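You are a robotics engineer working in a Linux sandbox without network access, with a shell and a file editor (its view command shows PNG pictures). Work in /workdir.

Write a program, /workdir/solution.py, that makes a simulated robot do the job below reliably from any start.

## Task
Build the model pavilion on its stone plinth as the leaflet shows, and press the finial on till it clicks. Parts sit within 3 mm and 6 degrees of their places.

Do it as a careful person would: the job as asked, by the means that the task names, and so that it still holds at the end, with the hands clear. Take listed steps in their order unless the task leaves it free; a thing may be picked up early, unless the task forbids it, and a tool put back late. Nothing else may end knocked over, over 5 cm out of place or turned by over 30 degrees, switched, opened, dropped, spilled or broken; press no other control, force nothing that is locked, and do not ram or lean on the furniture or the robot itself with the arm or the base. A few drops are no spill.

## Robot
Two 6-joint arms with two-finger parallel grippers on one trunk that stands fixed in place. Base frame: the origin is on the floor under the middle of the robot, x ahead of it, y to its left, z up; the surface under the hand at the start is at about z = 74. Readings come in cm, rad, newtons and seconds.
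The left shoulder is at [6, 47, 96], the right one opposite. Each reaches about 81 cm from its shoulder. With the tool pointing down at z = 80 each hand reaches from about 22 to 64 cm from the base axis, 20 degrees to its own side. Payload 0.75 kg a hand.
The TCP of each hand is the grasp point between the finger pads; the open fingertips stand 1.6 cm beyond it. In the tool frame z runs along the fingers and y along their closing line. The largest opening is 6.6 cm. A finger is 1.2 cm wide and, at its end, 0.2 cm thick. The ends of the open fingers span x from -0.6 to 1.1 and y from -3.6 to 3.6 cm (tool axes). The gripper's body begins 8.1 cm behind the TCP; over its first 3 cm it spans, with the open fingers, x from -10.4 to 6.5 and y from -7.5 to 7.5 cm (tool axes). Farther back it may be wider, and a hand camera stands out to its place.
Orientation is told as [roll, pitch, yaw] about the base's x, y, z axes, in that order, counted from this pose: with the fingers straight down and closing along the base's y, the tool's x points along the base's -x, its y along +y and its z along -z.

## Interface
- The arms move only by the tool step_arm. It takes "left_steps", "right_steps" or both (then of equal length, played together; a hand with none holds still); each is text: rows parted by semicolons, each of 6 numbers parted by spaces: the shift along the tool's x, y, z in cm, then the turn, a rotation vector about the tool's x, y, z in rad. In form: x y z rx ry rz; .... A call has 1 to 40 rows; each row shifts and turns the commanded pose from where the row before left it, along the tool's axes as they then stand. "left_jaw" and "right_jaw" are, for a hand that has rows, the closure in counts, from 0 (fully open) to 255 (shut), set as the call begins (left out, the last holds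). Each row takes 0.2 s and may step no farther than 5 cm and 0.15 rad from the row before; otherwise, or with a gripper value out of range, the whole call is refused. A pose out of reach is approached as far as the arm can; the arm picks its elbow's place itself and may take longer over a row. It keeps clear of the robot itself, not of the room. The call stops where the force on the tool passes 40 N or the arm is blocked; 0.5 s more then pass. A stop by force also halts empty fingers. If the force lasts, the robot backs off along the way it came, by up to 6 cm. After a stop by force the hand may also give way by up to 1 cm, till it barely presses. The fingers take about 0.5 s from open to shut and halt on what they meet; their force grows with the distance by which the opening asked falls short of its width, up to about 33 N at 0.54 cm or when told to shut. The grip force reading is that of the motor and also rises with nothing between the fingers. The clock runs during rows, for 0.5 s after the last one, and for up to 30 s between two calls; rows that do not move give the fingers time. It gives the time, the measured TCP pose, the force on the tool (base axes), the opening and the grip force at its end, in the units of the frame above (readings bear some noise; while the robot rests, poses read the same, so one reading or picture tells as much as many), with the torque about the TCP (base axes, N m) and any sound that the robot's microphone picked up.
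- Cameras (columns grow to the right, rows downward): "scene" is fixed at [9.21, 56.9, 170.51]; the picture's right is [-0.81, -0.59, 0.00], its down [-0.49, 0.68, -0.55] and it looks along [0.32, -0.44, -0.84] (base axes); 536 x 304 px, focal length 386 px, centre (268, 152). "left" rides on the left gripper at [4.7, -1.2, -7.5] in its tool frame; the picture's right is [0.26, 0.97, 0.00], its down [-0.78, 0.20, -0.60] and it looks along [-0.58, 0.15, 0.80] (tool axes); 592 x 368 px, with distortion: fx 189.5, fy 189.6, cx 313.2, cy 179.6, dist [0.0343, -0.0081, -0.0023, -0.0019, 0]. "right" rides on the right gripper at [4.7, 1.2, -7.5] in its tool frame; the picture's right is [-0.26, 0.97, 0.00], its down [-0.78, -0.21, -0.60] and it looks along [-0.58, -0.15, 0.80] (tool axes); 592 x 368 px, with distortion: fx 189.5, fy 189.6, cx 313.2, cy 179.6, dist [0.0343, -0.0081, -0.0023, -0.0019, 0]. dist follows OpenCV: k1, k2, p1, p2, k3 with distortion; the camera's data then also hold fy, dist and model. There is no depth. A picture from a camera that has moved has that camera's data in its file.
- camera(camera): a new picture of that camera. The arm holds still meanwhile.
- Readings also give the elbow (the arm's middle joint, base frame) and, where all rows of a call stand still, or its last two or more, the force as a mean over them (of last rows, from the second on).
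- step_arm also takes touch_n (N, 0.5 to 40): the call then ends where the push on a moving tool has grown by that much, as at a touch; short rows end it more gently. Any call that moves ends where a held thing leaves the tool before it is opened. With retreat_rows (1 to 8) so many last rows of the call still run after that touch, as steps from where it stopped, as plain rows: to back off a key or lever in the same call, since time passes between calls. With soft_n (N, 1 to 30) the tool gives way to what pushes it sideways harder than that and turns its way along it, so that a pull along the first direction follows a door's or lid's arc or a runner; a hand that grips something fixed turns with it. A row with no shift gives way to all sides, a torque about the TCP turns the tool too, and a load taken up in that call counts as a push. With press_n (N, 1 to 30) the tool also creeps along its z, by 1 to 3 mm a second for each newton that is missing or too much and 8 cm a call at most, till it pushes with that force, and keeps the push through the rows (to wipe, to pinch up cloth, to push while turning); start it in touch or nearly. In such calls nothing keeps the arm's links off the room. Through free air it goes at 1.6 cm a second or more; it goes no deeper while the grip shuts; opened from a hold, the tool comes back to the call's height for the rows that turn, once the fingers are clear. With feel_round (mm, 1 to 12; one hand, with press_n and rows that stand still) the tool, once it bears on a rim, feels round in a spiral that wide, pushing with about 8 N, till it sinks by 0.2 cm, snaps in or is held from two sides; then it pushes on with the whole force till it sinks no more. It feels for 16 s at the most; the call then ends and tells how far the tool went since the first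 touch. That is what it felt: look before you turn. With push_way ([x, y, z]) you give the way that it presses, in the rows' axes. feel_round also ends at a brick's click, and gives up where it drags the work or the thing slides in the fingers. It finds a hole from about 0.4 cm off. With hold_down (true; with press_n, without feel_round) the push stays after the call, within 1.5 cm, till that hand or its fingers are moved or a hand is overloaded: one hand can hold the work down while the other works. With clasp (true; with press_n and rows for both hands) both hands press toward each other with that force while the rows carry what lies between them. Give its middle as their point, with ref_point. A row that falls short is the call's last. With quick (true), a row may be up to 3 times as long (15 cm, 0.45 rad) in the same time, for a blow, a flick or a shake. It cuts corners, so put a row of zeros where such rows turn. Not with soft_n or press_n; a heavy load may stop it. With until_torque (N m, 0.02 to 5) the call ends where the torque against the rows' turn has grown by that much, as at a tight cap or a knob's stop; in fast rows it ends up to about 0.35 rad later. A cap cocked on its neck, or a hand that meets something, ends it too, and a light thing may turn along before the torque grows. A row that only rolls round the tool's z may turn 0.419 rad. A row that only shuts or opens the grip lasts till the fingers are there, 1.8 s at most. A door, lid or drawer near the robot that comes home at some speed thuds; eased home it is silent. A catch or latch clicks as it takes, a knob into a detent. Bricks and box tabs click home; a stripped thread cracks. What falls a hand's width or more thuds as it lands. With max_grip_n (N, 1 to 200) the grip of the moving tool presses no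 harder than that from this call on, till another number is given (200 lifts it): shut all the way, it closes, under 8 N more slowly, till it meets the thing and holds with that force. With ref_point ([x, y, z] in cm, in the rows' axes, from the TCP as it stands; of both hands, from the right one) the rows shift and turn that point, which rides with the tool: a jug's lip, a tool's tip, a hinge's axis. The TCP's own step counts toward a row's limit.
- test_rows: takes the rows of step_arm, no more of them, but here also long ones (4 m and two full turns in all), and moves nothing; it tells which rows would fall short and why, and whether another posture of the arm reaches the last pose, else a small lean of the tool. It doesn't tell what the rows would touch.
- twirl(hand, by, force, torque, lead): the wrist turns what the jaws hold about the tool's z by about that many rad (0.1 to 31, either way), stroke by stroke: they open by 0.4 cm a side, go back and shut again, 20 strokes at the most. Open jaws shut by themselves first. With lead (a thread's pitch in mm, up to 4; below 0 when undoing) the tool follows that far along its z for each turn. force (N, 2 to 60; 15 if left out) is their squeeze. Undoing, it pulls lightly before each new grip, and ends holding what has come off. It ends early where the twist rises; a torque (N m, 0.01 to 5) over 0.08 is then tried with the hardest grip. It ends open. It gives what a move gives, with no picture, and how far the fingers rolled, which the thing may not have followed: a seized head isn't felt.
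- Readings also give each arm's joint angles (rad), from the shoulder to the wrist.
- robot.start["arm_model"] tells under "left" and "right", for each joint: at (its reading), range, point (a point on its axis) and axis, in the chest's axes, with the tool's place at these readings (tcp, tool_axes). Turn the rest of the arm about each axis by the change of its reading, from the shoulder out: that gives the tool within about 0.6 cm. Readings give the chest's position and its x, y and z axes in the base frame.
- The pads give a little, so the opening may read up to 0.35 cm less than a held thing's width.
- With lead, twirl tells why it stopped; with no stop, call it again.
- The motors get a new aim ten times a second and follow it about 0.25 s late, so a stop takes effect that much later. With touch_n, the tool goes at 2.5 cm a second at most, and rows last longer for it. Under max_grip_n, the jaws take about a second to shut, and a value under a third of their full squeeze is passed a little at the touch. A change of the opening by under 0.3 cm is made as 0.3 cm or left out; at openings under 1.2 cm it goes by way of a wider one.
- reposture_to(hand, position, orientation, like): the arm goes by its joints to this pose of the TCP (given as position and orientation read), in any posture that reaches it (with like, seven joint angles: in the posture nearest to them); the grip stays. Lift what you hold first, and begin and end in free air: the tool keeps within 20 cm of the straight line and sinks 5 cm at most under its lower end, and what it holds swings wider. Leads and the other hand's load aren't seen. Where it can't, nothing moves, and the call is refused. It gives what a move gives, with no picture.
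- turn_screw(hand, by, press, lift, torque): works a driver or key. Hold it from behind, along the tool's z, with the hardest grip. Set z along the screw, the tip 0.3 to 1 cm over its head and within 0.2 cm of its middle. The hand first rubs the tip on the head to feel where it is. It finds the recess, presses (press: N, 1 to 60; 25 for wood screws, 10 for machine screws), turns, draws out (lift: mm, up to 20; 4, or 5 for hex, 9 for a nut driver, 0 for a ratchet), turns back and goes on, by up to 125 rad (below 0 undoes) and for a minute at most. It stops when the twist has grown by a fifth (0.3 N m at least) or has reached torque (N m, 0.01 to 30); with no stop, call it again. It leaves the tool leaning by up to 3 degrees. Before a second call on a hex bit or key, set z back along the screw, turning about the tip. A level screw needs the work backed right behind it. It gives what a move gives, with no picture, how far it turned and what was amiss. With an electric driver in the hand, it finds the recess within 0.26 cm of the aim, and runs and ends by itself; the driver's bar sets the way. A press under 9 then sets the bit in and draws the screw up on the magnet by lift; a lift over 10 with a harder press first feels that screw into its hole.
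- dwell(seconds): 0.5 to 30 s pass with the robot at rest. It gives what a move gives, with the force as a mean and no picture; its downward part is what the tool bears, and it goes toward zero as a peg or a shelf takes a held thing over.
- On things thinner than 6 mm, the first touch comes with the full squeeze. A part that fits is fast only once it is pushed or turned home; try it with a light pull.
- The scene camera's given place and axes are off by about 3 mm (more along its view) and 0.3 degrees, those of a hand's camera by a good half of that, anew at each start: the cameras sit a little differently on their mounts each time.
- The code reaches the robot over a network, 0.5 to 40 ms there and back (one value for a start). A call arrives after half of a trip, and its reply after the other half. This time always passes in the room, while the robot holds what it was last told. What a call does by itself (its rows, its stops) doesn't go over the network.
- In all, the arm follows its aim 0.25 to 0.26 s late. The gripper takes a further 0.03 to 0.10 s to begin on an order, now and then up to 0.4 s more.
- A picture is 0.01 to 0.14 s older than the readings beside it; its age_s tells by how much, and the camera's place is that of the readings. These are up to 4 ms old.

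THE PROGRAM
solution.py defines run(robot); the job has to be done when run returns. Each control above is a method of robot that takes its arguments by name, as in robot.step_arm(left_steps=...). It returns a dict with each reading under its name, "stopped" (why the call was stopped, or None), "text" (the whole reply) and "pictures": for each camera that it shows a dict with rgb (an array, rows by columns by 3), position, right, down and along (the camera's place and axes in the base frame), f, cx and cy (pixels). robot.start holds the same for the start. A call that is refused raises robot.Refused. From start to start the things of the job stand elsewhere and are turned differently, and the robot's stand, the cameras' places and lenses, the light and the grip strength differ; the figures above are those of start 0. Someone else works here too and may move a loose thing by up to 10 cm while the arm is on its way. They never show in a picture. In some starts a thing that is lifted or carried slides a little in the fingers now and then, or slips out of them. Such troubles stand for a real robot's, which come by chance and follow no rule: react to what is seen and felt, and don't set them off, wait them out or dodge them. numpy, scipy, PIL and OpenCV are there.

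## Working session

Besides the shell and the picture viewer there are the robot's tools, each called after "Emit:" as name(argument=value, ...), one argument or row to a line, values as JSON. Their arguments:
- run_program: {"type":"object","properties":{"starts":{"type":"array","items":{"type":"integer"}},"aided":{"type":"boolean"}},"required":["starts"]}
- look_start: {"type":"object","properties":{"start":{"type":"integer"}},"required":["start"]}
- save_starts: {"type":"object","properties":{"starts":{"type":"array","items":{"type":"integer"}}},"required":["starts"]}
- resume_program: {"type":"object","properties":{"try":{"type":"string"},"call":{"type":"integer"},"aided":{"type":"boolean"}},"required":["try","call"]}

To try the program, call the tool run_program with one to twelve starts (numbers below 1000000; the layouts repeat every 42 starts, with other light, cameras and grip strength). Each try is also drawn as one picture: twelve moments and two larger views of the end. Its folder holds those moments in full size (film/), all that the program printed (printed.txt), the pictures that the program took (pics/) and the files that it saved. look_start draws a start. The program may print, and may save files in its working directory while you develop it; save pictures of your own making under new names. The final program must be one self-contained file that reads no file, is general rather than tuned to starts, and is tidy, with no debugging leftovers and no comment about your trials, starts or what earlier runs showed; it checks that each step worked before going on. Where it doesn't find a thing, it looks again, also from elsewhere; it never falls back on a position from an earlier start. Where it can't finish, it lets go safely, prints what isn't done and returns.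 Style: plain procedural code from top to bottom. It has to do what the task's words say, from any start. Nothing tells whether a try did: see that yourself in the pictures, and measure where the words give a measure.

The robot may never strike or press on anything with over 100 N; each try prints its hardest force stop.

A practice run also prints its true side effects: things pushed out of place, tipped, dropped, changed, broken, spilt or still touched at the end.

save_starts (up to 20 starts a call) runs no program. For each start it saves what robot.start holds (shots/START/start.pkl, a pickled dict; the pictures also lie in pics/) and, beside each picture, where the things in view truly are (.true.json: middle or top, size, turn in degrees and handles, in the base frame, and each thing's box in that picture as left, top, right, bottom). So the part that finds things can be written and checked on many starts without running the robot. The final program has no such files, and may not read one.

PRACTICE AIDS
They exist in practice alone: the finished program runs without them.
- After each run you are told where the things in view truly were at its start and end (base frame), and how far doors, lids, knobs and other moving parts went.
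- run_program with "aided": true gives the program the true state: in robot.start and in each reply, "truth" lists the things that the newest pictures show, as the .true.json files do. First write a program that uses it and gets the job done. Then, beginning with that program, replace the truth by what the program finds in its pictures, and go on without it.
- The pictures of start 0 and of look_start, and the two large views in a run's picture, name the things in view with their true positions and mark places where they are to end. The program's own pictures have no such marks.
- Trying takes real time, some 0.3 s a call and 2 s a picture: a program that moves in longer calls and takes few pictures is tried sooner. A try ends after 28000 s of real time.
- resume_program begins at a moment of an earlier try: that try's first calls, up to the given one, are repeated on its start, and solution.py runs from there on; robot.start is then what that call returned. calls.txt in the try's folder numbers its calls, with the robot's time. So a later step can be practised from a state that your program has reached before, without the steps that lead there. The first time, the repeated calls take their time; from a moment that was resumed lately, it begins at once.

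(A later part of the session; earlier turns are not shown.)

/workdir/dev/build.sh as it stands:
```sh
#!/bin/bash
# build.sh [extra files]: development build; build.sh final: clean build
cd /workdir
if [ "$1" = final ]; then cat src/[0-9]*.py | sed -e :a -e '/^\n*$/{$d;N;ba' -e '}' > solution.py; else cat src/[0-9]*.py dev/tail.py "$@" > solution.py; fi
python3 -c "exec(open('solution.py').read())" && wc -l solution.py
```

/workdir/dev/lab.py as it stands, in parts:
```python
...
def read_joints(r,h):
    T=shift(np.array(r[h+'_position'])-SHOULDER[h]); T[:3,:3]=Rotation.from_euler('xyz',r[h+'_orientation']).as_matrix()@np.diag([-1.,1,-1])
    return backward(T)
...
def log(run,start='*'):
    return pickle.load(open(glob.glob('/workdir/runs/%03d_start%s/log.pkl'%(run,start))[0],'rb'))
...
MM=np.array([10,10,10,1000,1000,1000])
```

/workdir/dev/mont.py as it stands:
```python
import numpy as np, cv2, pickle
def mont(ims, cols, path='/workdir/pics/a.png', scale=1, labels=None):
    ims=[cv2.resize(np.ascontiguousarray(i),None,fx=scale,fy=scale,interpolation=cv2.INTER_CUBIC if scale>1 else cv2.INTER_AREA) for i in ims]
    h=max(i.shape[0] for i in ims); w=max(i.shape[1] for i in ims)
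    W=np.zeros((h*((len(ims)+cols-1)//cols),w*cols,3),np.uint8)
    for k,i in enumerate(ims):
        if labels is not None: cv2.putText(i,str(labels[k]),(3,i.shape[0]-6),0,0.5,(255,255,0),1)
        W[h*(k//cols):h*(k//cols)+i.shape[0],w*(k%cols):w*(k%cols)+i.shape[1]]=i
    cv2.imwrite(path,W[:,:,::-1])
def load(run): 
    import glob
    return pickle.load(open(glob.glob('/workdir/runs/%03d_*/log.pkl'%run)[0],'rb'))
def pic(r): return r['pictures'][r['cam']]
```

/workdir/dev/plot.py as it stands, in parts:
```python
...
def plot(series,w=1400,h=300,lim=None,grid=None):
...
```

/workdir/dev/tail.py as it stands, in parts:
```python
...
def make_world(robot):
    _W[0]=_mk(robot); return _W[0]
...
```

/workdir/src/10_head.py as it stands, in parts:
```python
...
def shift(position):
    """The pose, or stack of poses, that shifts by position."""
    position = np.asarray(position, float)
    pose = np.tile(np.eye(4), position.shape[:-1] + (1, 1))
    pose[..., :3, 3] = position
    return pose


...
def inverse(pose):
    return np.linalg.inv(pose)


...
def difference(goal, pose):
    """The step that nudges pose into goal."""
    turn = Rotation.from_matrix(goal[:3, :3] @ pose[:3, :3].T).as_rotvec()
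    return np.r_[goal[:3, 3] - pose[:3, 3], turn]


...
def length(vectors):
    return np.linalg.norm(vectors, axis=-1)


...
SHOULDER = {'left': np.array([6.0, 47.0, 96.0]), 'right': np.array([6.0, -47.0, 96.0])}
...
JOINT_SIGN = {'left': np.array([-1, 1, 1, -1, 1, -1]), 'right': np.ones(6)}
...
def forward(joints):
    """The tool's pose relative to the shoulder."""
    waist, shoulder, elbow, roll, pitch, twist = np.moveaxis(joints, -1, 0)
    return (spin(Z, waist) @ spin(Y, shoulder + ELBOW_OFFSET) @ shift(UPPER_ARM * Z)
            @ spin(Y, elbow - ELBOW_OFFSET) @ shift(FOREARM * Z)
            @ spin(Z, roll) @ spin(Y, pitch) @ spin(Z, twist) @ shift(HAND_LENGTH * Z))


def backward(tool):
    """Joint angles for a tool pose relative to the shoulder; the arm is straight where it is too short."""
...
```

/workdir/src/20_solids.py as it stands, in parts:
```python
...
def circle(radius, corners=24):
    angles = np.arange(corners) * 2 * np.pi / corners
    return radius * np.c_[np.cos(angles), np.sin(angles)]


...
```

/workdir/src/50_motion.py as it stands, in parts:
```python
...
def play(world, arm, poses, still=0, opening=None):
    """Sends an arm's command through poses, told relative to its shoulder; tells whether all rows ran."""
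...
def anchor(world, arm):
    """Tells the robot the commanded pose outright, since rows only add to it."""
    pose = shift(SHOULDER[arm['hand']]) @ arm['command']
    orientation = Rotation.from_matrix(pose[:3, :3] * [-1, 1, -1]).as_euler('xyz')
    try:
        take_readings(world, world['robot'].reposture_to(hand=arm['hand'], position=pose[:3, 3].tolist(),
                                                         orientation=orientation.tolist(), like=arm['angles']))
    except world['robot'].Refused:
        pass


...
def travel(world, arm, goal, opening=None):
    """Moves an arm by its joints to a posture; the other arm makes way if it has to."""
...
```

```bash
cd /workdir && cat > dev/low.py <<'E'
exec(open('/workdir/dev/lab.py').read())
run,st,a,b=map(int,sys.argv[1:5]); L=log(run,st); prev=None; txt=''
import re
for e in L:
    if e['op']=='note' and e['text'].startswith('  lower'): txt=' '.join('%5.1f'%float(x) if i<3 else '%3.0f'%float(x) for i,x in enumerate(re.findall(r'-?\d+\.?\d*(?:e-?\d+)?',e['text'])[:6]))
    if e['op']=='camera' and a<=e['n']<=b: print('pic')
    if e['op']=='step_arm':
        h='left' if 'left_steps' in e['kw'] else 'right'; q=read_joints(e['reply'],h)
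        if a<=e['n']<=b:
            d=difference(e['cmd'][h],prev['cmd'][h])*MM; m=difference(forward(q),forward(read_joints(prev['reply'],h)))*MM
            print(e['n'],'%-30s'%txt,'|c',' '.join('%4.1f'%x for x in d[:3]),'%2.0f'%length(d[3:]),'|m',' '.join('%4.1f'%x for x in m[:3]),'|lead',' '.join('%3.0f'%x for x in 1000*(backward(e['cmd'][h])-q)))
        prev=e; txt=''
E
python3 dev/low.py 22 5 84 118;  python3 dev/low.py 22 5 141 175
```

```text
84                                |c -2.8  1.1  2.4 52 |m -2.4  0.8 -7.8 |lead   5 -39   1 -11  -4   7
85   1.1  -0.1 -16.5  -3  -2  -0  |c  0.5 -0.0 -3.0  0 |m  1.0 -0.2  0.2 |lead   5 -30  -3 -11  -0   6
86  -0.2   0.2 -16.7   0   4   0  |c -0.1  0.1 -3.0  0 |m  1.0 -0.3 -0.1 |lead   5 -25  -1 -12  -1   6
87  -1.4   0.6 -16.6   3  10   0  |c -1.4  0.6  0.0  0 |m -1.0  0.4 -1.4 |lead   4 -29   1 -12   0   5
88  -0.4   0.2 -15.2   3  10   0  |c -0.2  0.1 -2.6  0 |m  0.2  0.0 -0.6 |lead   4 -25   1 -12   0   9
89  -0.6   0.3 -14.6   4  11   0  |c -0.3  0.1 -2.3  0 |m -0.8  0.6 -1.6 |lead   4 -21  -5  -9   2   3
90   0.1  -0.2 -13.0   7  12  -0  |c  0.0  0.0  0.0  0 |m  0.0  0.0  0.0 |lead   4 -21  -5  -9   2   3
pic
pic
93   0.0  -0.3 -13.0   1  13   0  |c  0.0 -0.1 -1.5  0 |m  0.2 -0.1  0.0 |lead   3 -19  -4 -10  -1   5
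94  -0.2  -0.2 -13.0   1  14   0  |c -0.1 -0.1 -1.5  0 |m  0.1 -0.1  0.1 |lead   3 -16  -4 -12  -2   7
95  -0.4  -0.1 -13.1   2  15   0  |c -0.1 -0.0 -1.6  0 |m  0.6 -0.2  0.0 |lead   3 -12  -6  -9   1   3
96  -1.2   0.3 -13.1   5  20   0  |c -0.5  0.1  0.0 17 |m -1.0 -0.3  0.6 |lead   4  -6 -15  -4   9  -6
97   0.2   0.6 -13.7   5  11  -0  |c  0.1  0.3 -1.9  0 |m -0.5  0.1 -1.0 |lead   5  -5 -14  -6   6  -2
98   0.8   0.5 -12.7   4   9  -0  |c  0.8  0.5  0.0  0 |m  0.0  0.0  0.0 |lead   6  -4 -16  -5   8  -2
99   0.8   0.5 -12.7   4   9  -0  |c  0.8  0.5  0.0  0 |m  0.3  0.5  0.1 |lead   7  -2 -21  -3  11  -2
100   0.5  -0.0 -12.8   4   9  -0  |c  0.3 -0.0 -1.4  0 |m -0.6  0.6 -2.5 |lead   7  -3 -22  -4   8  -1
101   1.3  -0.7 -10.4   2   4  -0  |c  1.3 -0.8  0.0  0 |m  0.9  0.0 -1.1 |lead   6  -4 -26  -3  11  -5
102   0.4  -0.7  -9.3   2   4  -0  |c  0.4 -0.7 -0.0  0 |m  0.7 -0.1 -1.0 |lead   4  -7 -22  -5   7  -7
103  -0.2  -0.7  -8.3   1   2  -0  |c -0.2 -0.7  0.0  0 |m  0.2 -0.1 -0.1 |lead   3  -7 -24  -4   8  -9
104  -0.5  -0.6  -8.2   2   4  -0  |c -0.5 -0.5  0.0  0 |m -0.0  0.0 -0.0 |lead   2  -7 -23  -5   6  -8
105  -0.4  -0.6  -8.2   1   2  -0  |c -0.4 -0.6  0.0  0 |m  0.2  0.0  0.0 |lead   0  -7 -24  -4   8 -10
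106  -0.7  -0.5  -8.2   2   4  -0  |c -0.7 -0.5 -0.0  0 |m  0.2 -0.4 -0.2 |lead  -1  -9 -19  -7   6  -3
107  -0.8  -0.3  -7.9  -1   2   0  |c -0.5 -0.1 -2.0  0 |m  0.0  0.0  0.0 |lead  -1  -6 -18  -9   3   1
108  -0.8  -0.3  -7.9  -1   2   0  |c -0.5 -0.1 -2.0  0 |m -0.1  0.2 -1.2 |lead  -2  -4 -18 -10   2   4
109  -0.7  -0.5  -6.8  -2   1   0  |c -0.4 -0.2 -2.0  0 |m -0.2 -0.1 -2.8 |lead  -3  -8 -15  -8  -0   3
110  -0.4  -0.3  -4.0  -1  -2  -0  |c -0.0  0.0 -2.1  0 |m -0.1 -0.1 -1.6 |lead  -4  -8 -15  -7  -2   2
111  -0.2  -0.1  -2.4   1  -3   0  |c -0.0  0.0 -2.1  0 |m  0.2 -0.2 -0.0 |lead  -3  -3 -16  -8  -2   3
112  -0.5   0.1  -2.4   3   0  -0  |c -0.0  0.0 -2.1  0 |m  0.1 -0.1 -0.1 |lead  -4  -0 -14  -9  -6   5
113  -0.6   0.3  -2.3   3  -0  -0  |c -0.3  0.1 -2.0  0 |m -0.0 -0.0  0.0 |lead  -4   2 -13  -9 -10   6
114  -0.6   0.4  -2.3   6   0  -0  |c -0.3  0.2 -2.0  0 |m -0.2 -0.2  0.1 |lead  -5   5 -12  -6 -14   8
115  -0.3   0.7  -2.4   9  -3  -0  |c -0.0 -0.1  5.6  0 |m -0.1 -0.1 -0.1 |lead  -5  -6 -13  -1  -6  -1
pic
pic
118                                |c  0.0  0.0  0.0  0 |m  0.6 -0.4 -0.6 |lead  -3  -7 -11  -3  -1  -0
141  -1.7   0.2 -17.6   0   4   4  |c -0.9  0.1 -3.0  0 |m -0.3  0.1 -1.4 |lead   1 -27  -0   1  -3  -2
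142  -1.5   0.1 -16.2   1   6   6  |c -1.5  0.1 -0.0  0 |m -1.2  2.3 -3.5 |lead  -2 -30  -8   0   4  -4
143  -0.2  -2.3 -12.6  -3   4   7  |c -0.1 -2.3 -0.0  0 |m -0.6  1.2 -0.2 |lead  -4 -24 -19  -2   2  -2
144   0.5  -3.8 -12.5  -9   2   3  |c  0.5 -3.8 -0.0  0 |m  2.0 -5.1  6.4 |lead  -5 -12 -19  -1   3  -2
145  -1.8   1.7 -18.9   2   8   2  |c -1.8  1.7 -0.0  0 |m  0.3 -0.6  0.3 |lead  -6 -19  -5  -2   0  -0
146  -2.2   2.5 -19.2   5  11  -1  |c -2.2  2.5 -0.0  0 |m -2.4  3.5 -4.9 |lead  -7 -30  -1   1  -3  -4
147   0.5  -1.3 -14.3  -3   4  -0  |c  0.2 -0.7 -3.0  0 |m -0.2 -1.5 -0.4 |lead  -5 -24  -3  -1  -1  -2
148   0.5   0.4 -13.9   2   8   1  |c  0.2  0.2 -2.9  0 |m  0.2 -0.9  0.4 |lead  -4 -18  -3  -1  -1  -1
149   0.2   1.5 -14.3   7  12   2  |c  0.2  1.5  0.1  0 |m -0.9  1.7 -2.3 |lead  -2 -22  -5  -1   1   0
150   1.2  -0.3 -12.0   4   9   2  |c  1.2 -0.3 -0.0  0 |m -0.1  0.1 -0.2 |lead  -1 -19 -11  -2   4   3
151   1.3  -0.4 -11.8   4   9   2  |c  1.3 -0.4  0.0  0 |m -0.1  0.5 -0.1 |lead   1 -16 -17  -3   3   6
152   1.5  -1.0 -11.7   2   8   2  |c  1.5 -1.0  0.0  0 |m  0.5 -1.1  1.0 |lead   2 -11 -23  -4   7   6
153   0.9   0.2 -12.7   4   9   3  |c  0.4  0.1 -2.3  0 |m  0.8 -1.0 -0.8 |lead   3 -12 -15  -3   0   5
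154   0.1   1.2 -11.9   4   9   3  |c  0.1  1.2 -0.0  0 |m  0.2 -0.4  0.1 |lead   4 -15  -9  -3   0   6
155  -0.2   1.7 -12.0   6  11   4  |c -0.2  1.7  0.0  0 |m -0.6  0.5 -1.4 |lead   6 -20  -5  -4   1   9
156   0.4   1.2 -10.6   6  11   4  |c  0.5  1.2 -0.0  0 |m -0.5  0.9 -1.0 |lead   9 -22  -4  -5  -2  13
157   1.0   0.2  -9.6   4   9   2  |c  1.0  0.2  0.1  0 |m  1.2  1.0 -0.4 |lead   7 -21  -7  -5   1  12
158  -0.2  -0.8  -9.1   4   9   3  |c -0.2 -0.8 -0.1  0 |m  0.0  0.0  0.0 |lead   6 -19 -11  -5   3  11
159  -0.2  -0.8  -9.1   4   9   3  |c -0.2 -0.8 -0.1  0 |m  0.0  0.0  0.0 |lead   5 -18 -14  -5   5  10
160  -0.2  -0.8  -9.1   4   9   3  |c -0.2 -0.8 -0.1  0 |m -0.2  0.5 -0.1 |lead   4 -16 -17  -4   3   9
161   0.1  -1.4  -9.0   2   8   2  |c  0.0 -1.4 -0.0  0 |m  0.5 -0.4  1.0 |lead   2 -12 -20  -4   3   8
162  -0.4  -1.0 -10.1   2   8   1  |c -0.4 -1.0  0.0  0 |m  0.2 -0.2  0.5 |lead   0 -10 -22  -3   3   6
163  -0.6  -0.8 -10.6   2   8   1  |c -0.7 -0.8  0.0  0 |m  0.7 -1.4  1.1 |lead  -1 -10 -20  -5   5   5
164  -1.5   0.7 -11.7   5  11   1  |c -1.5  0.8 -0.0  0 |m  0.0 -0.1  0.1 |lead  -3 -15 -10  -3   0   2
165  -1.5   0.8 -11.8   5  11   1  |c -1.5  0.8 -0.0  0 |m  0.1 -0.2 -0.5 |lead  -5 -19  -3  -0   2  -1
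166  -1.6   1.2 -11.2   9  11   1  |c -1.6  1.2  0.0  0 |m -2.0  2.3 -3.2 |lead  -5 -25  -3  -1   0  -1
167   0.6  -1.4  -8.1   2   8   1  |c  0.6 -1.3  0.0  0 |m -0.1 -0.1 -0.1 |lead  -5 -21 -12  -2   4  -0
168   0.7  -1.3  -8.0   2   8   1  |c  0.7 -1.3 -0.0  0 |m -0.4  0.1 -0.0 |lead  -5 -17 -19  -2   5   1
169   1.1  -1.5  -8.0  -1   7   0  |c  1.1 -1.5 -0.0  0 |m  0.5 -0.6  1.5 |lead  -4 -10 -27  -4   7   3
170   0.5  -0.9  -9.5  -0   9   0  |c  0.5 -0.9 -0.0  0 |m  0.9 -1.1  1.7 |lead  -4  -7 -27  -5   6   4
171  -0.4   0.3 -11.2   2  10  -1  |c  0.0  0.0  0.0  0 |m  0.0  0.0  0.0 |lead  -4  -7 -27  -5   6   4
pic
pic
174  -0.2   0.8 -11.7   7  19   2  |c  0.5  0.6 -0.0 16 |m -0.9 -1.2  0.1 |lead  -0  -8 -25  -7   7  12
175   1.3   1.8 -11.9   4   6  -2  |c  1.4  1.9  0.0  0 |m -1.0 -0.8 -0.0 |lead   5 -12 -16  -2  -0   8
```

```bash
cd /workdir && python3 dev/low.py 22 14 195 253 | cut -c1-75 | awk 'NR<12||NR%3==0'; python3 dev/show.py 22:14 198 199 250 251 22:6 186 187 233 234 22:5 880 881 913 914
```

```text
195   0.8  -0.7 -13.1  -0   0   5  |c  0.7 -0.7 -0.0  0 |m  0.9 -1.4  1.4 |
196  -0.2   0.8 -14.5   2   1   3  |c -0.1  0.4 -3.1  0 |m -0.1  0.2 -3.0 |
197   0.0   0.5 -11.5   1  -0   5  |c  0.0  0.0  0.0  0 |m  0.1 -0.2  0.1 |
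pic
pic
200   0.3   0.6 -11.7  -1  -4   1  |c  0.1  0.3 -1.9  0 |m  0.4 -1.0 -0.4 |
201  -0.3   1.8 -11.3   4   0   2  |c -0.3  1.8 -0.0  0 |m  0.2 -0.7  0.3 |
202  -0.6   2.7 -11.6   9   1   2  |c -0.6  2.7  0.1  0 |m -1.3  1.9 -3.4 |
203   0.8   0.7  -8.2   6   0   5  |c  0.7  0.7 -0.1  0 |m  0.0  0.0  0.0 |
204   0.8   0.7  -8.2   6   0   5  |c  0.7  0.7 -0.1  0 |m  0.0  0.1  0.0 |
205   0.7   0.7  -8.2   7   2   7  |c  0.7  0.7  0.0  0 |m -0.0  0.1 -0.0 |
206   0.8   0.7  -8.2   9   1   9  |c  0.8  0.3 -0.0 11 |m  0.4  2.2 -0.5 |
209  -1.2  -2.2 -10.4  -4  -4  -0  |c -1.2 -2.2 -0.0  0 |m  0.4 -0.3 -0.1 |
212  -0.9  -0.2 -10.1  -8  -3  -3  |c -0.9 -0.1  0.0  0 |m -1.0 -0.8 -0.2 |
215   0.9   0.5  -7.8  -6  -3  -3  |c  0.9  0.5 -0.0  0 |m  0.0  0.0  0.0 |
218   0.9   0.5  -7.8  -6  -3  -3  |c  0.9  0.5 -0.0  0 |m  0.0  0.0  0.0 |
221   0.8   0.4  -7.9  -5  -2  -1  |c  0.4  0.1 -1.2  0 |m  0.0  0.0 -0.1 |
224  -1.5  -1.2  -8.1  -5  -5  -1  |c -1.4 -1.2  0.0  0 |m  0.1  0.1  0.2 |
227  -2.9  -0.7  -8.3  -8  -3  -5  |c -2.9 -0.7  0.0  0 |m -2.7 -2.2 -0.1 |
230  -0.6   2.2  -8.1  -1   1  -3  |c -0.6  2.2  0.0  0 |m -0.7  0.7  0.1 |
233   0.4  -1.1  -6.0   2   3  -1  |c  0.4 -1.0  0.0  0 |m  0.0  0.2  0.0 |
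236   0.2  -0.9  -8.4  -6  -3  -8  |c  0.2 -0.9  0.0  0 |m  0.5 -0.7 -0.1 |
239  -0.2   0.2  -8.6  -4  -3  -6  |c -0.3  0.3  0.0  6 |m  0.5 -1.1  0.1 |
242  -1.1   0.8  -6.7   4   4  -1  |c -1.1  0.8  0.0  0 |m -0.7  1.1 -1.2 |
245   0.3  -0.7  -3.9   4   4   3  |c  0.1 -0.3 -2.0  0 |m -0.1 -0.0 -0.2 |
248   0.3  -0.8  -3.7   4   4   3  |c  0.2 -0.4 -2.1  0 |m  0.3 -0.3 -0.1 |
pic
```

View /workdir/pics/a.png

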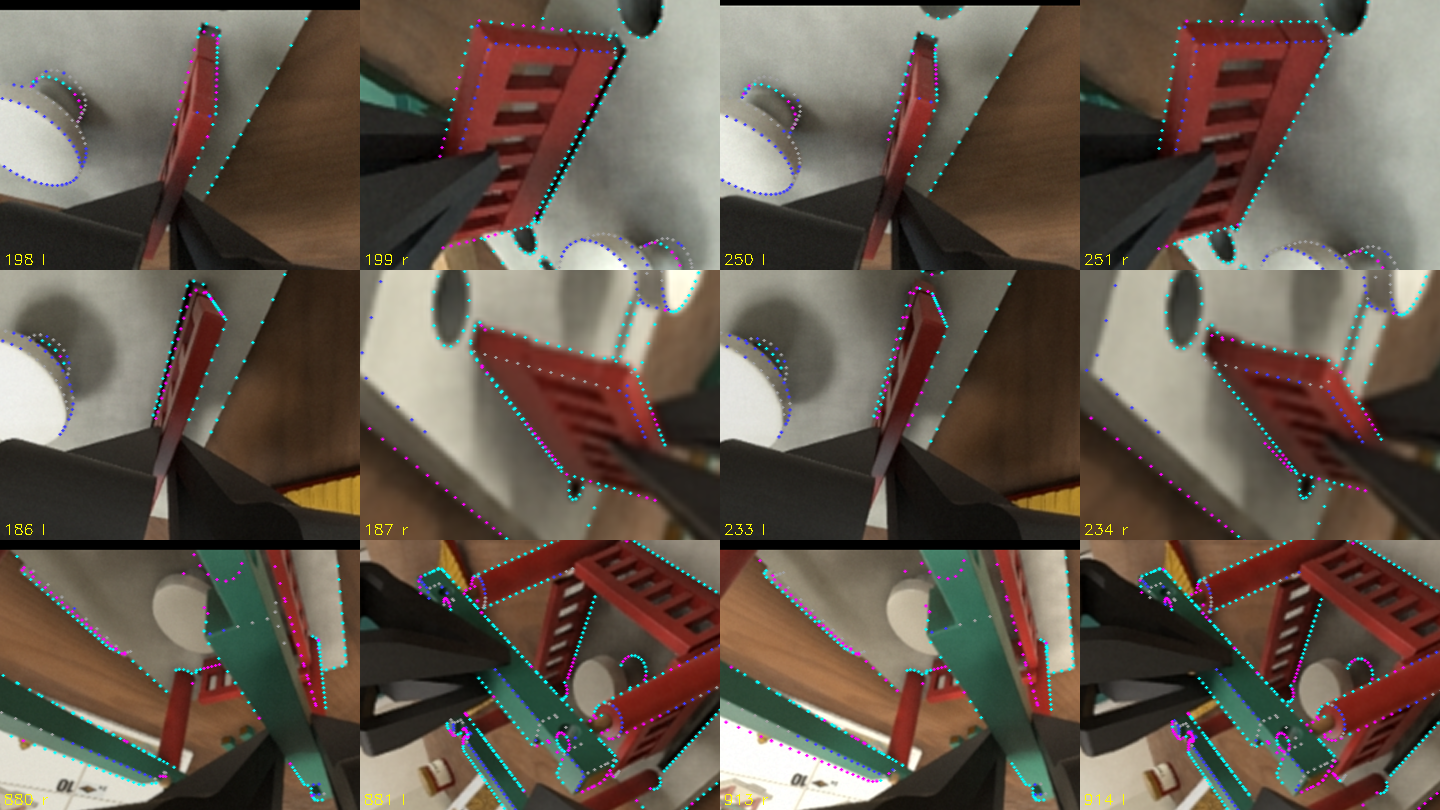

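```bash
cd /workdir && cat dev/plot.py | head -30; cat > dev/t.py <<'E'
exec(open('/workdir/dev/lab.py').read())
L=log(22,5); prev=None; R=[]
for e in L:
    if e['op'] in('step_arm','reposture_to'):
        if e['op']=='step_arm' and prev:
            h='left' if 'left_steps' in e['kw'] else 'right'; q=read_joints(e['reply'],h); q0=read_joints(prev['reply'],h)
            R.append(np.r_[e['n'],backward(e['cmd'][h])-q0,q-q0,q])
        prev=e
R=np.array(R); ims=[]
for a,b in ((141,171),(392,417),(624,640),(880,1097)):
    r=R[(R[:,0]>=a)&(R[:,0]<=b)]; print(r[0,13:])
    for j in range(6):
        im=np.full((200,240,3),255,np.uint8); c=np.median(r[:,1+j])*1000//10*10
        for x in range(-30,31,10): cv2.line(im,(120+4*x,0),(120+4*x,200),(220,220,220))
        for y in range(-20,21,10): cv2.line(im,(0,100+4*y),(240,100+4*y),(220,220,220))
        for x,y in zip(r[:,1+j]*1000-c,r[:,7+j]*1000): cv2.circle(im,(int(120+4*x),int(100-4*y)),2,(200,0,0),-1)
        cv2.putText(im,'j%d c%d'%(j,c),(5,15),0,.5,(0,0,0)); ims.append(im)
mont(ims,6)
E
python3 dev/t.py
```

```text
import numpy as np, cv2
COL=[(200,0,0),(0,160,0),(0,0,255),(200,140,0),(200,0,200),(0,170,170),(0,0,0)]
def plot(series,w=1400,h=300,lim=None,grid=None):
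    im=np.full((h,w,3),255,np.uint8); lo,hi=lim or (min(np.nanmin(s[0]) for s in series),max(np.nanmax(s[0]) for s in series))
    Y=lambda v:(h-5-(np.array(v)-lo)/(hi-lo)*(h-10))
    if grid:
        for g in np.arange(np.ceil(lo/grid),hi/grid)*grid:
            cv2.line(im,(0,int(Y(g))),(w,int(Y(g))),(220,220,220)); cv2.putText(im,'%g'%g,(0,int(Y(g))),0,0.35,(0,0,0))
    for v,c,t in series:
        P=np.c_[20+np.arange(len(v))*(w-25)/len(v),Y(v)].astype(np.int32)
        cv2.polylines(im,[P],False,COL[c],1,cv2.LINE_AA)
        if t:
            for p in P: cv2.circle(im,tuple(map(int,p)),2,COL[c],-1)
    return im
[-1.006  0.734  1.302  0.204  0.882 -0.825]
[-1.004  0.736  1.297  0.504  0.711 -1.058]
[-0.927  0.358  1.843  0.37   0.732 -1.183]
[ 1.126  0.732  1.138 -0.171  0.773 -0.069]
```

View /workdir/pics/a.png

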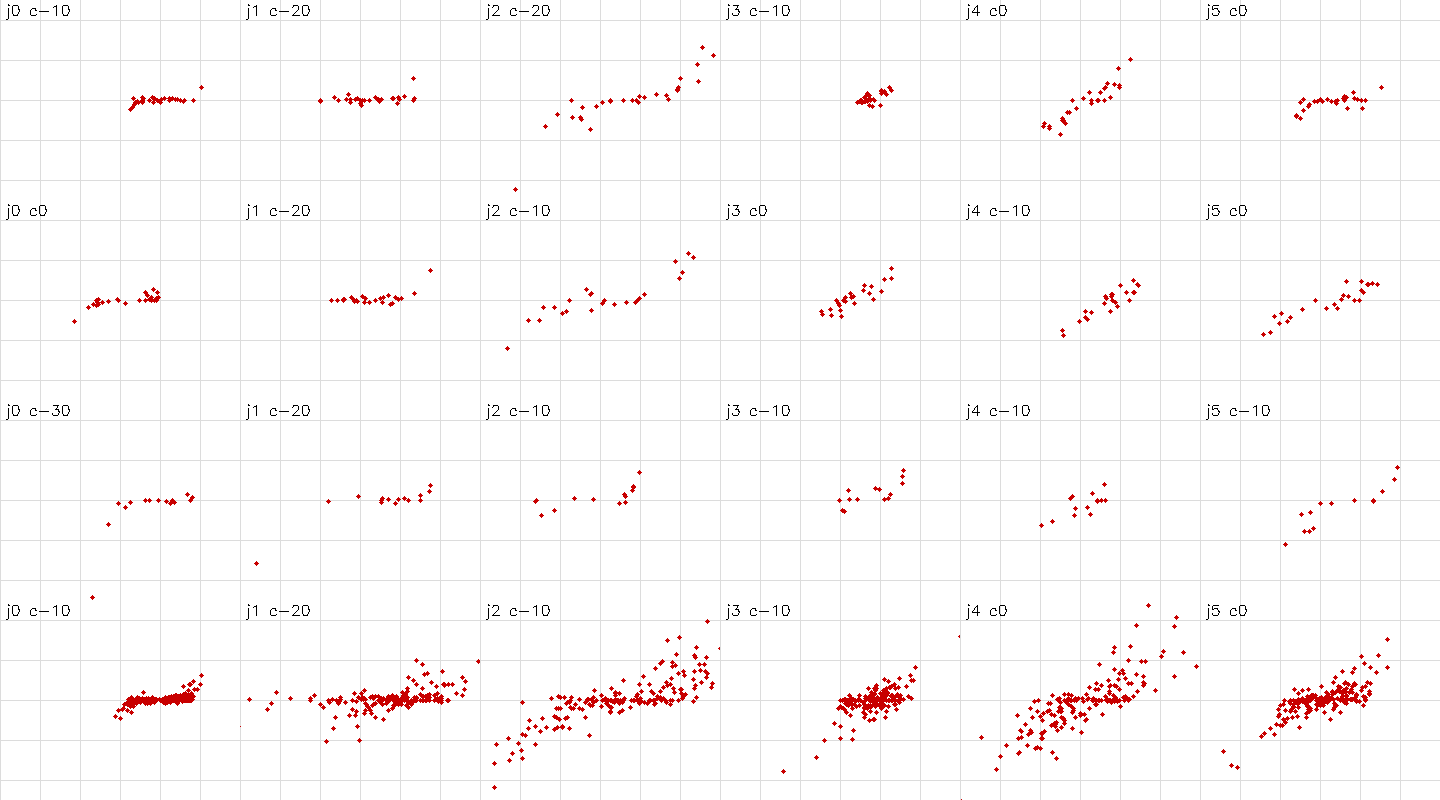

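```bash
cd /workdir/dev && cat > e6.py <<'E'
FINE=np.array([0.4,0.8,1.0,2,2,2.5])*1e-3
def peck_test(world,arm,goal,tip,mode,R):
    lag=np.array([5.5,12,9,2.5,2.5,6])*1e-3; L0=lag.copy()
    for rep in range(6):
        off=np.r_[world['random'].normal(0,0.08,2),0]
        for h in (0.4,0.4,0.25,0.1,-0.05,-0.2):
            g=shift(off+h*Z)@goal; q=arm['joints']; here=forward(q)@tip
            miss=difference(g,here)
            J=np.array([difference(forward(q+1e-4*d)@tip,here)/1e-4 for d in np.eye(6)]).T
            if mode==0: d=np.linalg.solve(J,miss)
            else:
                W=np.array([1,1,.5,2,2,4.]); d=np.linalg.solve((J.T*W**2)@J+np.diag(np.array([3,3,3,3,3,2.])**2),(J.T*W**2)@(miss*[.8,.8,1,.8,.8,.8]))
            way=np.clip(d/FINE,-1,1); sag=arm['sag']
            play(world,arm,[forward(q+d+sag+way*lag)],mode==2)
            lead=backward(arm['command'])-arm['joints']; mv=arm['joints']-q
            s=np.where(abs(mv)>1.5*FINE,np.sign(mv),np.trunc(np.clip((lead-sag)/lag,-1,1)))
            r=(lead-sag-s*lag)*abs(s); arm['sag']=sag+0.45*r; lag=np.clip(lag+0.2*s*r,.5*L0,2*L0)
            R.append(np.r_[mode,rep,h,difference(g,forward(arm['joints'])@tip),lag,arm['sag'],d,mv,lead])
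def trial(robot):
    world=make_world(robot); arm=world['arms']['left']; R=[]
    for q,tip in (([-0.5,0.65,1.3,0.2,0.88,-0.8],[0,0,-4]),([-0.4,0.2,1.84,0.37,0.73,-1.18],[0,0,-9])):
        travel(world,arm,np.array(q)); T=forward(np.array(q)); goal=shift(T[:3,3]+tip)
        for mode in (0,1,2): peck_test(world,arm,goal,inverse(T)@goal,mode,R)
    np.save('R.npy',np.array(R))
E
./build.sh dev/e6.py; cat > t.py <<'E'
exec(open('/workdir/dev/lab.py').read())
np.set_printoptions(precision=2)
for f in sorted(glob.glob('/workdir/runs/%s_start*/R.npy'%sys.argv[1])):
    R=np.load(f).reshape(-1,6,6,39)
    for r in R:
        print(r[0,0,0],'median lateral mm by step',np.median(length(r[1:,:,3:5]),0)*10,'rms',np.sqrt((r[1:,2:,3:9]**2).mean((0,1)))*MM,'lag',r[-1,-1,9:15]*1000)
E
```

```text
1620 solution.py
```

Emit:
run_program(
  starts=[5,6],
  aided=true,
)

```text
start 5: the program ran to its end; ended at 187 s after 222 calls; force stops 0; side effects: none; picture: runs/023_start5/film.png
truly, at the start (base frame, cm): 
truly, at the end (base frame, cm): 
calls 222 pictures 0 cpu 3 real 119

start 6: the program ran to its end; ended at 187 s after 222 calls; force stops 0; side effects: none; picture: runs/023_start6/film.png
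truly, at the start (base frame, cm): 
truly, at the end (base frame, cm): 
calls 222 pictures 0 cpu 3 real 118
```

```bash
cd /workdir/dev && python3 t.py 023
```

```text
0.0 median lateral mm by step [1.42 1.11 1.93 0.48 1.35 1.07] rms [1.13 1.14 1.23 1.92 4.98 3.33] lag [ 2.92 14.04  5.16  1.25  1.25  4.56]
1.0 median lateral mm by step [0.9  1.48 1.48 1.19 1.   0.96] rms [1.   0.87 1.54 3.6  6.59 1.34] lag [ 3.31 12.76  4.5   1.25  2.01  3.  ]
2.0 median lateral mm by step [0.81 0.75 0.95 0.79 1.2  0.69] rms [0.65 0.79 1.69 3.32 4.15 2.46] lag [3.44 6.83 4.5  2.02 1.25 3.03]
0.0 median lateral mm by step [2.07 1.29 1.96 1.05 1.22 1.24] rms [1.15 1.23 1.6  2.68 5.01 2.97] lag [3.95 8.91 8.06 1.92 1.25 3.8 ]
1.0 median lateral mm by step [1.5  0.95 1.94 0.42 1.13 1.46] rms [1.16 0.91 1.04 3.46 5.42 2.37] lag [2.9  6.   5.85 1.25 1.55 3.  ]
2.0 median lateral mm by step [1.74 1.11 1.66 1.31 0.92 1.02] rms [1.1  0.92 1.09 3.45 4.59 2.3 ] lag [2.79 9.52 6.03 1.25 1.39 4.14]
0.0 median lateral mm by step [1.96 0.86 0.56 0.6  0.47 0.98] rms [0.74 0.56 1.05 2.27 3.32 2.3 ] lag [4.98 7.76 5.45 2.76 1.25 4.02]
1.0 median lateral mm by step [1.   1.29 1.01 1.4  1.02 0.69] rms [1.   0.79 1.39 3.29 5.68 2.69] lag [ 4.17 14.77  4.5   1.25  1.25  3.32]
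2.0 median lateral mm by step [1.03 1.65 1.46 1.08 1.62 1.38] rms [1.07 0.94 1.66 3.13 5.43 2.51] lag [ 3.67 13.97  4.5   1.46  1.3   3.  ]
0.0 median lateral mm by step [2.45 1.55 1.35 1.57 0.81 1.  ] rms [0.81 0.96 1.04 3.26 3.13 2.91] lag [ 3.4  11.74  9.89  1.25  3.03  3.  ]
1.0 median lateral mm by step [1.26 1.42 1.26 1.28 1.28 1.01] rms [0.76 0.98 0.64 3.3  3.62 3.28] lag [ 3.41 12.49  6.22  1.25  1.25  4.19]
2.0 median lateral mm by step [1.52 1.25 1.41 1.36 0.71 1.34] rms [1.24 0.79 1.09 3.28 3.9  2.15] lag [ 2.75 11.18  4.82  1.25  1.5   3.04]
```

```bash
cd /workdir/dev && cat e4.py e5.py | cut -c1-220; ls ../runs/01[0-3]* | grep -v -E '^(film|pics|calls|printed|solution|$)'; cat exp_common.py | head -40 | cut -c1-200
```

```text
def run(robot):
    for h in ('left','right'): CMD[h] = pose(robot.start, h)
    go(robot,'right',[30,-47,100],ori(0))
    h='left'
    for R in (ori(-60,-35),ori(-60,-10)):
        go(robot,h,[38,-5.5,84],R,jaw=255)
        for z in (80,78,77,76,75,73,71):
            go(robot,h,[38,-5.5,z],R,line=True,step=0.5,quiet=False)
        go(robot,h,[38,-5.5,84],R,line=True)
    go(robot,'left',[40,0,95],ori(-60,-20))
    go(robot,'left',[30,47,100],ori(0))
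    h='right'
    W=Rz(np.radians(55)); o=np.array([38.4,-8.47,76.4])
    R=ori(55,0)
    go(robot,h,o+W@[-10.5,3,12],R,jaw=255)
    go(robot,h,o+W@[-10.5,3,0.2],R,line=True)
    for x in (-9,-8.5,-8,-7.5,-7,-6):
        r=go(robot,h,o+W@[x,3,0.2],R,line=True,step=0.5,quiet=False)
        if r['stopped']: break
    go(robot,h,o+W@[-10.5,3,0.2],R,line=True)
    go(robot,h,o+W@[-10.5,3,12],R,line=True)
    print([t for t in snap(robot,'scene')['truth'] if 'plinth' in t['name']])
def run(robot):
    for h in ('left','right'): CMD[h] = pose(robot.start, h)
    go(robot,'left',[30,47,100],ori(0))
    F=[]; h='right'
    def rec(tag,r): F.append((tag,h,ik(h,*CMD[h]),ik(h,*pose(r,h)),joints(r,h),r[h+'_ft_force'],r[h+'_torque'],r['time_s']))
    R=ori(45,-30)
    for tag,kw in [('one',{}),('ten',dict(step=0.0101)),('touch',dict(touch_n=20)),('soft',dict(soft_n=25)),('quick',dict(quick=True))]:
        go(robot,h,[50,-3,90],R); go(robot,h,[50,-3,86],R,line=True)
        for k in range(16):
            rec(tag,go(robot,h,[50,-3,86-0.1*k],R,line=True,still=2,**kw))
    for k in range(16):
        r=robot.reposture_to(hand=h,position=[50,-3,84-0.1*k],orientation=[0,-0.5236,0.7854],like=LAST[h+'_joint angles']); CMD[h]=(np.array([50,-3,84-0.1*k]),R); rec('rep',r)
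    print(notes(r))
    pickle.dump(F,open('fric.pkl','wb'))
    go(robot,h,[50,-15,92],ori(-10,-30))
    go(robot,'left',[55,30,95],ori(0,-60))
    for jaw in (0,40,80,120,160,200,230,255):
        for h in ('left','right'):
            r=go(robot,h,*CMD[h],jaw=jaw,still=3); print(jaw,r[h+'_width'],end='; ')
            if jaw in (0,120,200,255): snap(robot,h,'jaw')
    go(robot,'right',[45,-8,92],ori(45,0),jaw=0)
    go(robot,'left',[38,8,90],ori(-45,-55),jaw=0)
    for yaw in (30,75,120,165,-15,-60):
        go(robot,'right',[45,-8,92],ori(yaw,0)); snap(robot,'left','grip')
    go(robot,'left',[30,47,100],ori(0))
    rng=np.random.default_rng(0)
    for h,name,c,dist,zmin in [('right','big',[44.9,-33.4,77],19,83),('right','small',[24.5,-34.1,77],14,82),('right','lantern',[22.8,-44.3,76],13,82),('right','finial',[40.1,-55.9,75],11,78.5),
            ('left','col',[32.5,28.8,82],15,89),('left','rail',[31.2,8.8,78],13,82.5),('left','beam',[36.2,38.4,75],14,79),('left','table',[61.7,19.3,76],13,80.5)]:
        if name=='col': go(robot,'right',[30,-47,100],ori(0))
        k=0;c=np.array(c); tries=0
        along=np.array([-0.58,0.15 if h=='left' else -0.15,0.8])
        while k<8:
            tries+=1
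            az=np.arctan2(*(c-SHOULDER[h])[[1,0]])
            R=Rz(az+rng.uniform(-2.8,2.8))@Ry(-rng.uniform(-0.2,0.7))@DOWN
            v=R@(along+np.array([0.35,0,0.25])*rng.uniform(0,1)); v/=np.linalg.norm(v)
            p=c-v*(dist+tries/500)-R@CAMP[h]
            q=ik(h,p,R)
            if q is None or abs(q[5])>2.7 or q[1]>1.15 or p[2]<zmin or abs(q[3])>1.8 or q[4]<0.4 or q[4]>2 or (p-10*R[:,2])[0]<28: continue
            if h=='left' and name!='col' and np.linalg.norm((p-9*R[:,2])[:2]-[30,25.6])<17: continue
            if k%2 and v[2]<-0.7 and tries<2000: continue
            tries=0
            for qq in (ik(h,*CMD[h]),q):
                qa=qq.copy()
                while fk(h,qa)[0][2]<(92 if h=='left' else 86): qa[1]-=0.03
                go(robot,h,*fk(h,qa),still=0,step=4.5)
            go(robot,h,p,R,still=2); snap(robot,h,name); k+=1
    dump()
../runs/010_start14:
../runs/011_start14:
fric.pkl
log.pkl
../runs/012_start14:
log.pkl
../runs/013_start14:
log.pkl
CMD = {}
LAST = {}
CAMP = {'left': np.array([4.7,-1.2,-7.5]), 'right': np.array([4.7,1.2,-7.5])}
def notes(r):
    return [l for l in r['text'].split('\n') if not l.startswith(('left_','right_','chest','time_s','stops so','left joints allow','right joints allow'))]
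def go(robot, hand, p, R, still=1, step=3.0, quiet=True, line=False, **kw):
    p = np.array(p, float)
    q0, q1 = ik(hand,*CMD[hand]), ik(hand,p,R)
    if q1 is None or abs(q1[5])>3 or q1[4]>2.15 or q1[1]>1.2:
        print('unreachable', p.round(1)); return None
    if line: rows = rows_between(*CMD[hand], p, R, step=step)
    else:
      for n in range(1,39):
        rows = rows_of([fk(hand,q0+(q1-q0)*i/n) for i in range(n+1)])
        if max(np.linalg.norm(r[:3]) for r in rows)<step and max(np.linalg.norm(r[3:]) for r in rows)<0.14 and np.abs(q1-q0).max()/n<0.16: break
    rows += [np.zeros(6)]*still
    if 'jaw' in kw: kw[hand+'_jaw'] = kw.pop('jaw')
    r = robot.step_arm(**{hand+'_steps': txt(rows)}, **kw)
    q, Q = pose(r, hand)
    CMD[hand] = (p, R)
    if notes(r) or r['stopped'] or np.linalg.norm(q-p)>4:
        print(notes(r), r['stopped']); quiet=False
        if r['stopped'] or np.linalg.norm(q-p)>4: CMD[hand]=(q,Q)
    if not quiet: print(hand, 'aim', p.round(2), 'err', (q-p).round(2), np.degrees(Rot.from_matrix(Q@R.T).as_rotvec()).round(2), 'F', r[hand+'_ft_force'], 'w', r[hand+'_width'], 't', r['time_s'])
    LAST.clear(); LAST.update(r)
    return r
def snap(robot, cam, tag=''):
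    r = robot.camera(camera=cam)
    r = dict(r); r['tag'] = tag; r['cam'] = cam; r['read']=dict(LAST); r['cmd']=dict(CMD)
    LOG.append(r)
    return r
def dump():
    pickle.dump(LOG, open('log.pkl','wb'))
```

```bash
cd /workdir/dev && cat > e7.py <<'E'
def trial(robot):
    world=make_world(robot); arm=world['arms']['left']; R=[]
    travel(world,arm,np.array([-0.5,0.55,1.3,0.2,0.88,-0.8])); anchor(world,arm)
    def row(tag,r,**kw):
        x=robot.step_arm(left_steps=' '.join('%.5f'%v for v in r),**kw)
        R.append(np.r_[tag,x['left_position'],x['left_orientation'],x['left_joint angles']])
    row(0,[0,0,0,0,0,0.03])
    for k in range(50): row(1,[0,0,0,0,0,0.001])
    for k in range(50): row(2,[0,0,0,0,0,-0.001])
    row(0,[0.4,0,0,0,0.02,0])
    for k in range(50): row(3,[0.02,0,0,0,0.001,0])
    for k in range(50): row(4,[-0.02,0,0,0,-0.001,0])
    row(0,[0,0,1.5,0,0,0])
    for k in range(50): row(5,[0,0,0.02,0,0,0])
    for k in range(20): row(6,[0,0,0,0,0.03*(-1)**k,0])
    for k in range(20): row(7,[0,0,1.5*(-1)**k,0,0,0])
    np.save('R.npy',np.array(R))
E
./build.sh dev/e7.py; cat > t.py <<'E'
exec(open('/workdir/dev/lab.py').read())
from plot import *
R=np.load('/workdir/runs/024_start5/R.npy'); ims=[]
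for tags in ((1,2),(3,4),(5,),(6,),(7,)):
    r=R[np.isin(R[:,0],tags)]
    T=shift(r[:,1:4]); T[:,:3,:3]=Rotation.from_euler('xyz',r[:,4:7]).as_matrix()*[-1,1,-1]
    D=np.array([difference(inverse(T[0])@t,np.eye(4)) for t in T])*MM
    if tags[0]<6: ims+=[plot([(D[:,k],k,1) for k in range(3)],w=700,grid=1),plot([(D[:,3+k],k,1) for k in range(3)],w=700,grid=5)]
    else: print(D[:12].round(1).T)
mont(ims,2)
E
```

```text
1613 solution.py
```

Emit:
run_program(
  starts=[5],
  aided=true,
)

```text
start 5: the program ran to its end; ended at 224 s after 298 calls; force stops 0; side effects: none; picture: runs/024_start5/film.png
truly, at the start (base frame, cm): 
truly, at the end (base frame, cm): 
calls 298 pictures 0 cpu 2 real 147
```

```bash
cd /workdir/dev && python3 t.py
```

```text
[[  0.   -3.4  -0.7  -6.1  -0.7  -5.2   1.   -4.5   0.1  -5.1  -2.4  -3.8]
 [ -0.   -0.7  -0.5   0.8  -0.7   1.1  -0.    0.7   0.2   1.3  -0.6   0.9]
 [  0.    2.7   0.1   1.4  -0.1   2.9   2.9   3.8   1.9   3.6  -0.2   4.1]
 [ -0.   10.1   3.8   1.4   4.4   2.1   6.1   4.8   3.8   2.1   3.1   4.5]
 [  0.  -26.3  -0.4 -31.6   2.1 -29.4   2.4 -27.5   2.6 -29.4   2.4 -24.3]
 [ -0.    6.5   4.8  -2.2   0.6  -0.6   2.5  -1.8   4.4  -0.6   2.5  -0.4]]
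[[ 0.  -0.3 -0.7  0.1 -0.7  0.7 -0.7 -0.3 -1.1 -0.1 -1.3 -0.4]
 [-0.   1.2 -0.4  1.2 -0.1  1.5 -0.4  0.9 -0.5  1.  -0.6  0.2]
 [ 0.  -3.7 -0.8 -3.8 -0.8 -1.9  0.8 -4.7 -0.7 -2.1  0.1 -4. ]
 [-0.  -4.6  1.  -2.6  0.4 -8.  -0.  -2.6  0.  -7.   1.4 -4.6]
 [-0.   5.1 -0.   3.1 -1.9  7.9 -0.   3.1 -1.   5.9 -1.9  3.1]
 [-0.   0.3  0.   0.5  1.2 -1.  -0.   0.5  0.1 -0.8  1.2  0.5]]
```

View /workdir/pics/a.png

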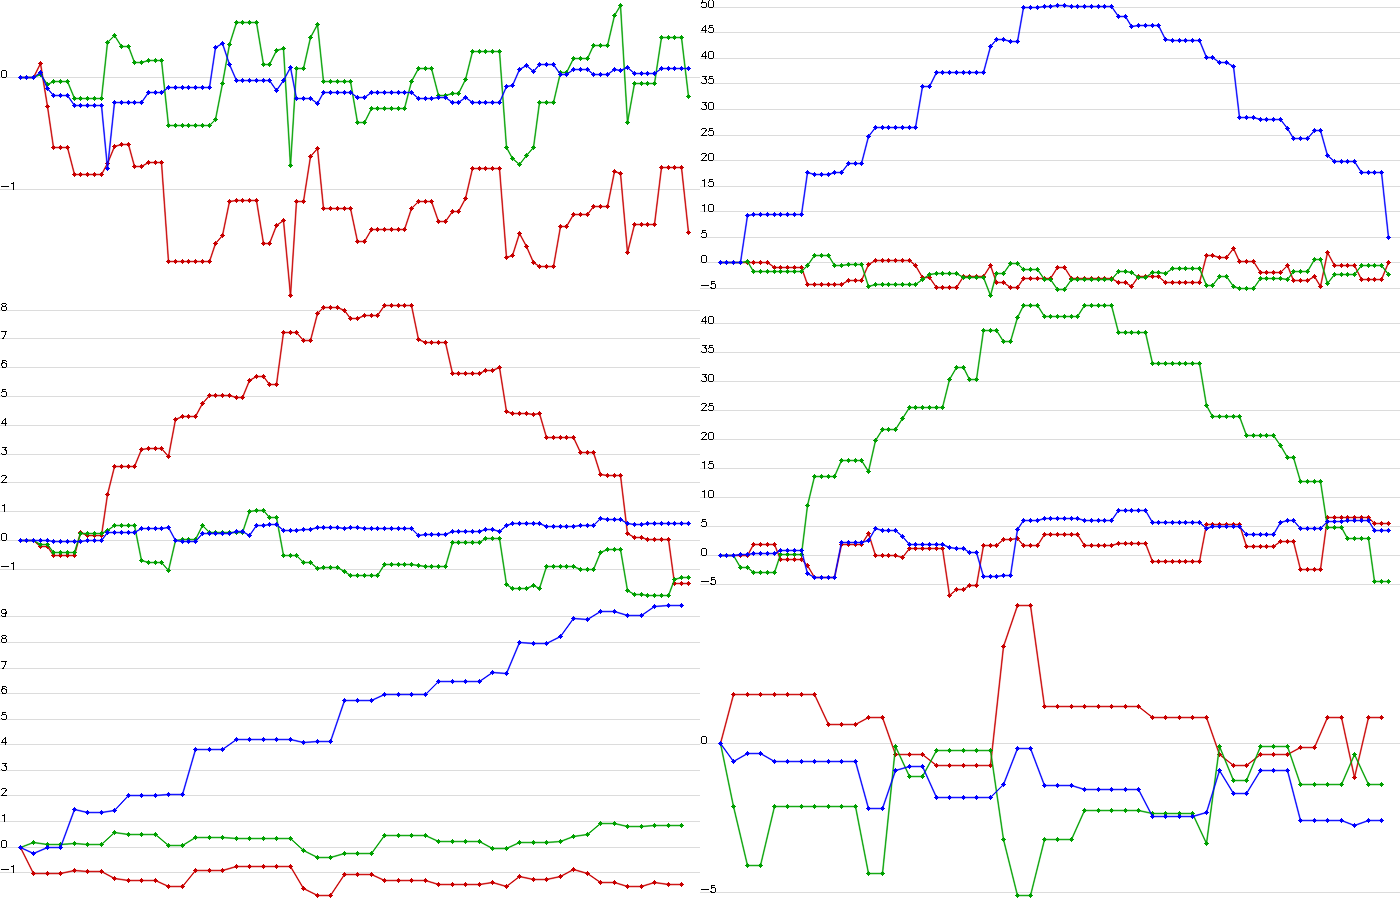

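```bash
cd /workdir/dev && cat > t.py <<'E'
exec(open('/workdir/dev/lab.py').read())
from plot import *
R=np.load('/workdir/runs/024_start5/R.npy'); ims=[]
for tags,js in (((1,2),(5,4)),((3,4),(4,3)),((5,),(1,2))):
    r=R[np.isin(R[:,0],tags)]
    T=shift(r[:,1:4]-SHOULDER['left']); T[:,:3,:3]=Rotation.from_euler('xyz',r[:,4:7]).as_matrix()*[-1,1,-1]
    q=backward(T)*1000; a=r[:,7:][:,[0,1,3,4,5,6]]*JOINT_SIGN['left']*1000
    print((a-q).std(0),q.std(0),a.std(0))
    ims+=[plot([(q[:,j]-q[0,j],0,1),(a[:,j]-q[0,j],2,1)],w=700,h=250,grid=5) for j in js]
mont(ims,2)
E
python3 t.py
```

```text
[0.414 1.061 1.302 0.982 1.313 0.991] [ 0.414  0.72   1.534  1.655  2.6   13.726] [ 0.     1.449  1.545  1.151  2.592 14.103]
[0.435 0.987 1.019 1.286 1.084 1.542] [ 0.435  1.548  2.546 13.229 11.772  9.943] [ 0.     1.269  2.369 13.25  11.716  9.315]
[0.798 0.504 1.268 0.851 1.389 1.194] [1.283 7.296 3.915 0.851 3.54  1.194] [0.953 7.377 3.055 0.    4.098 0.   ]
```

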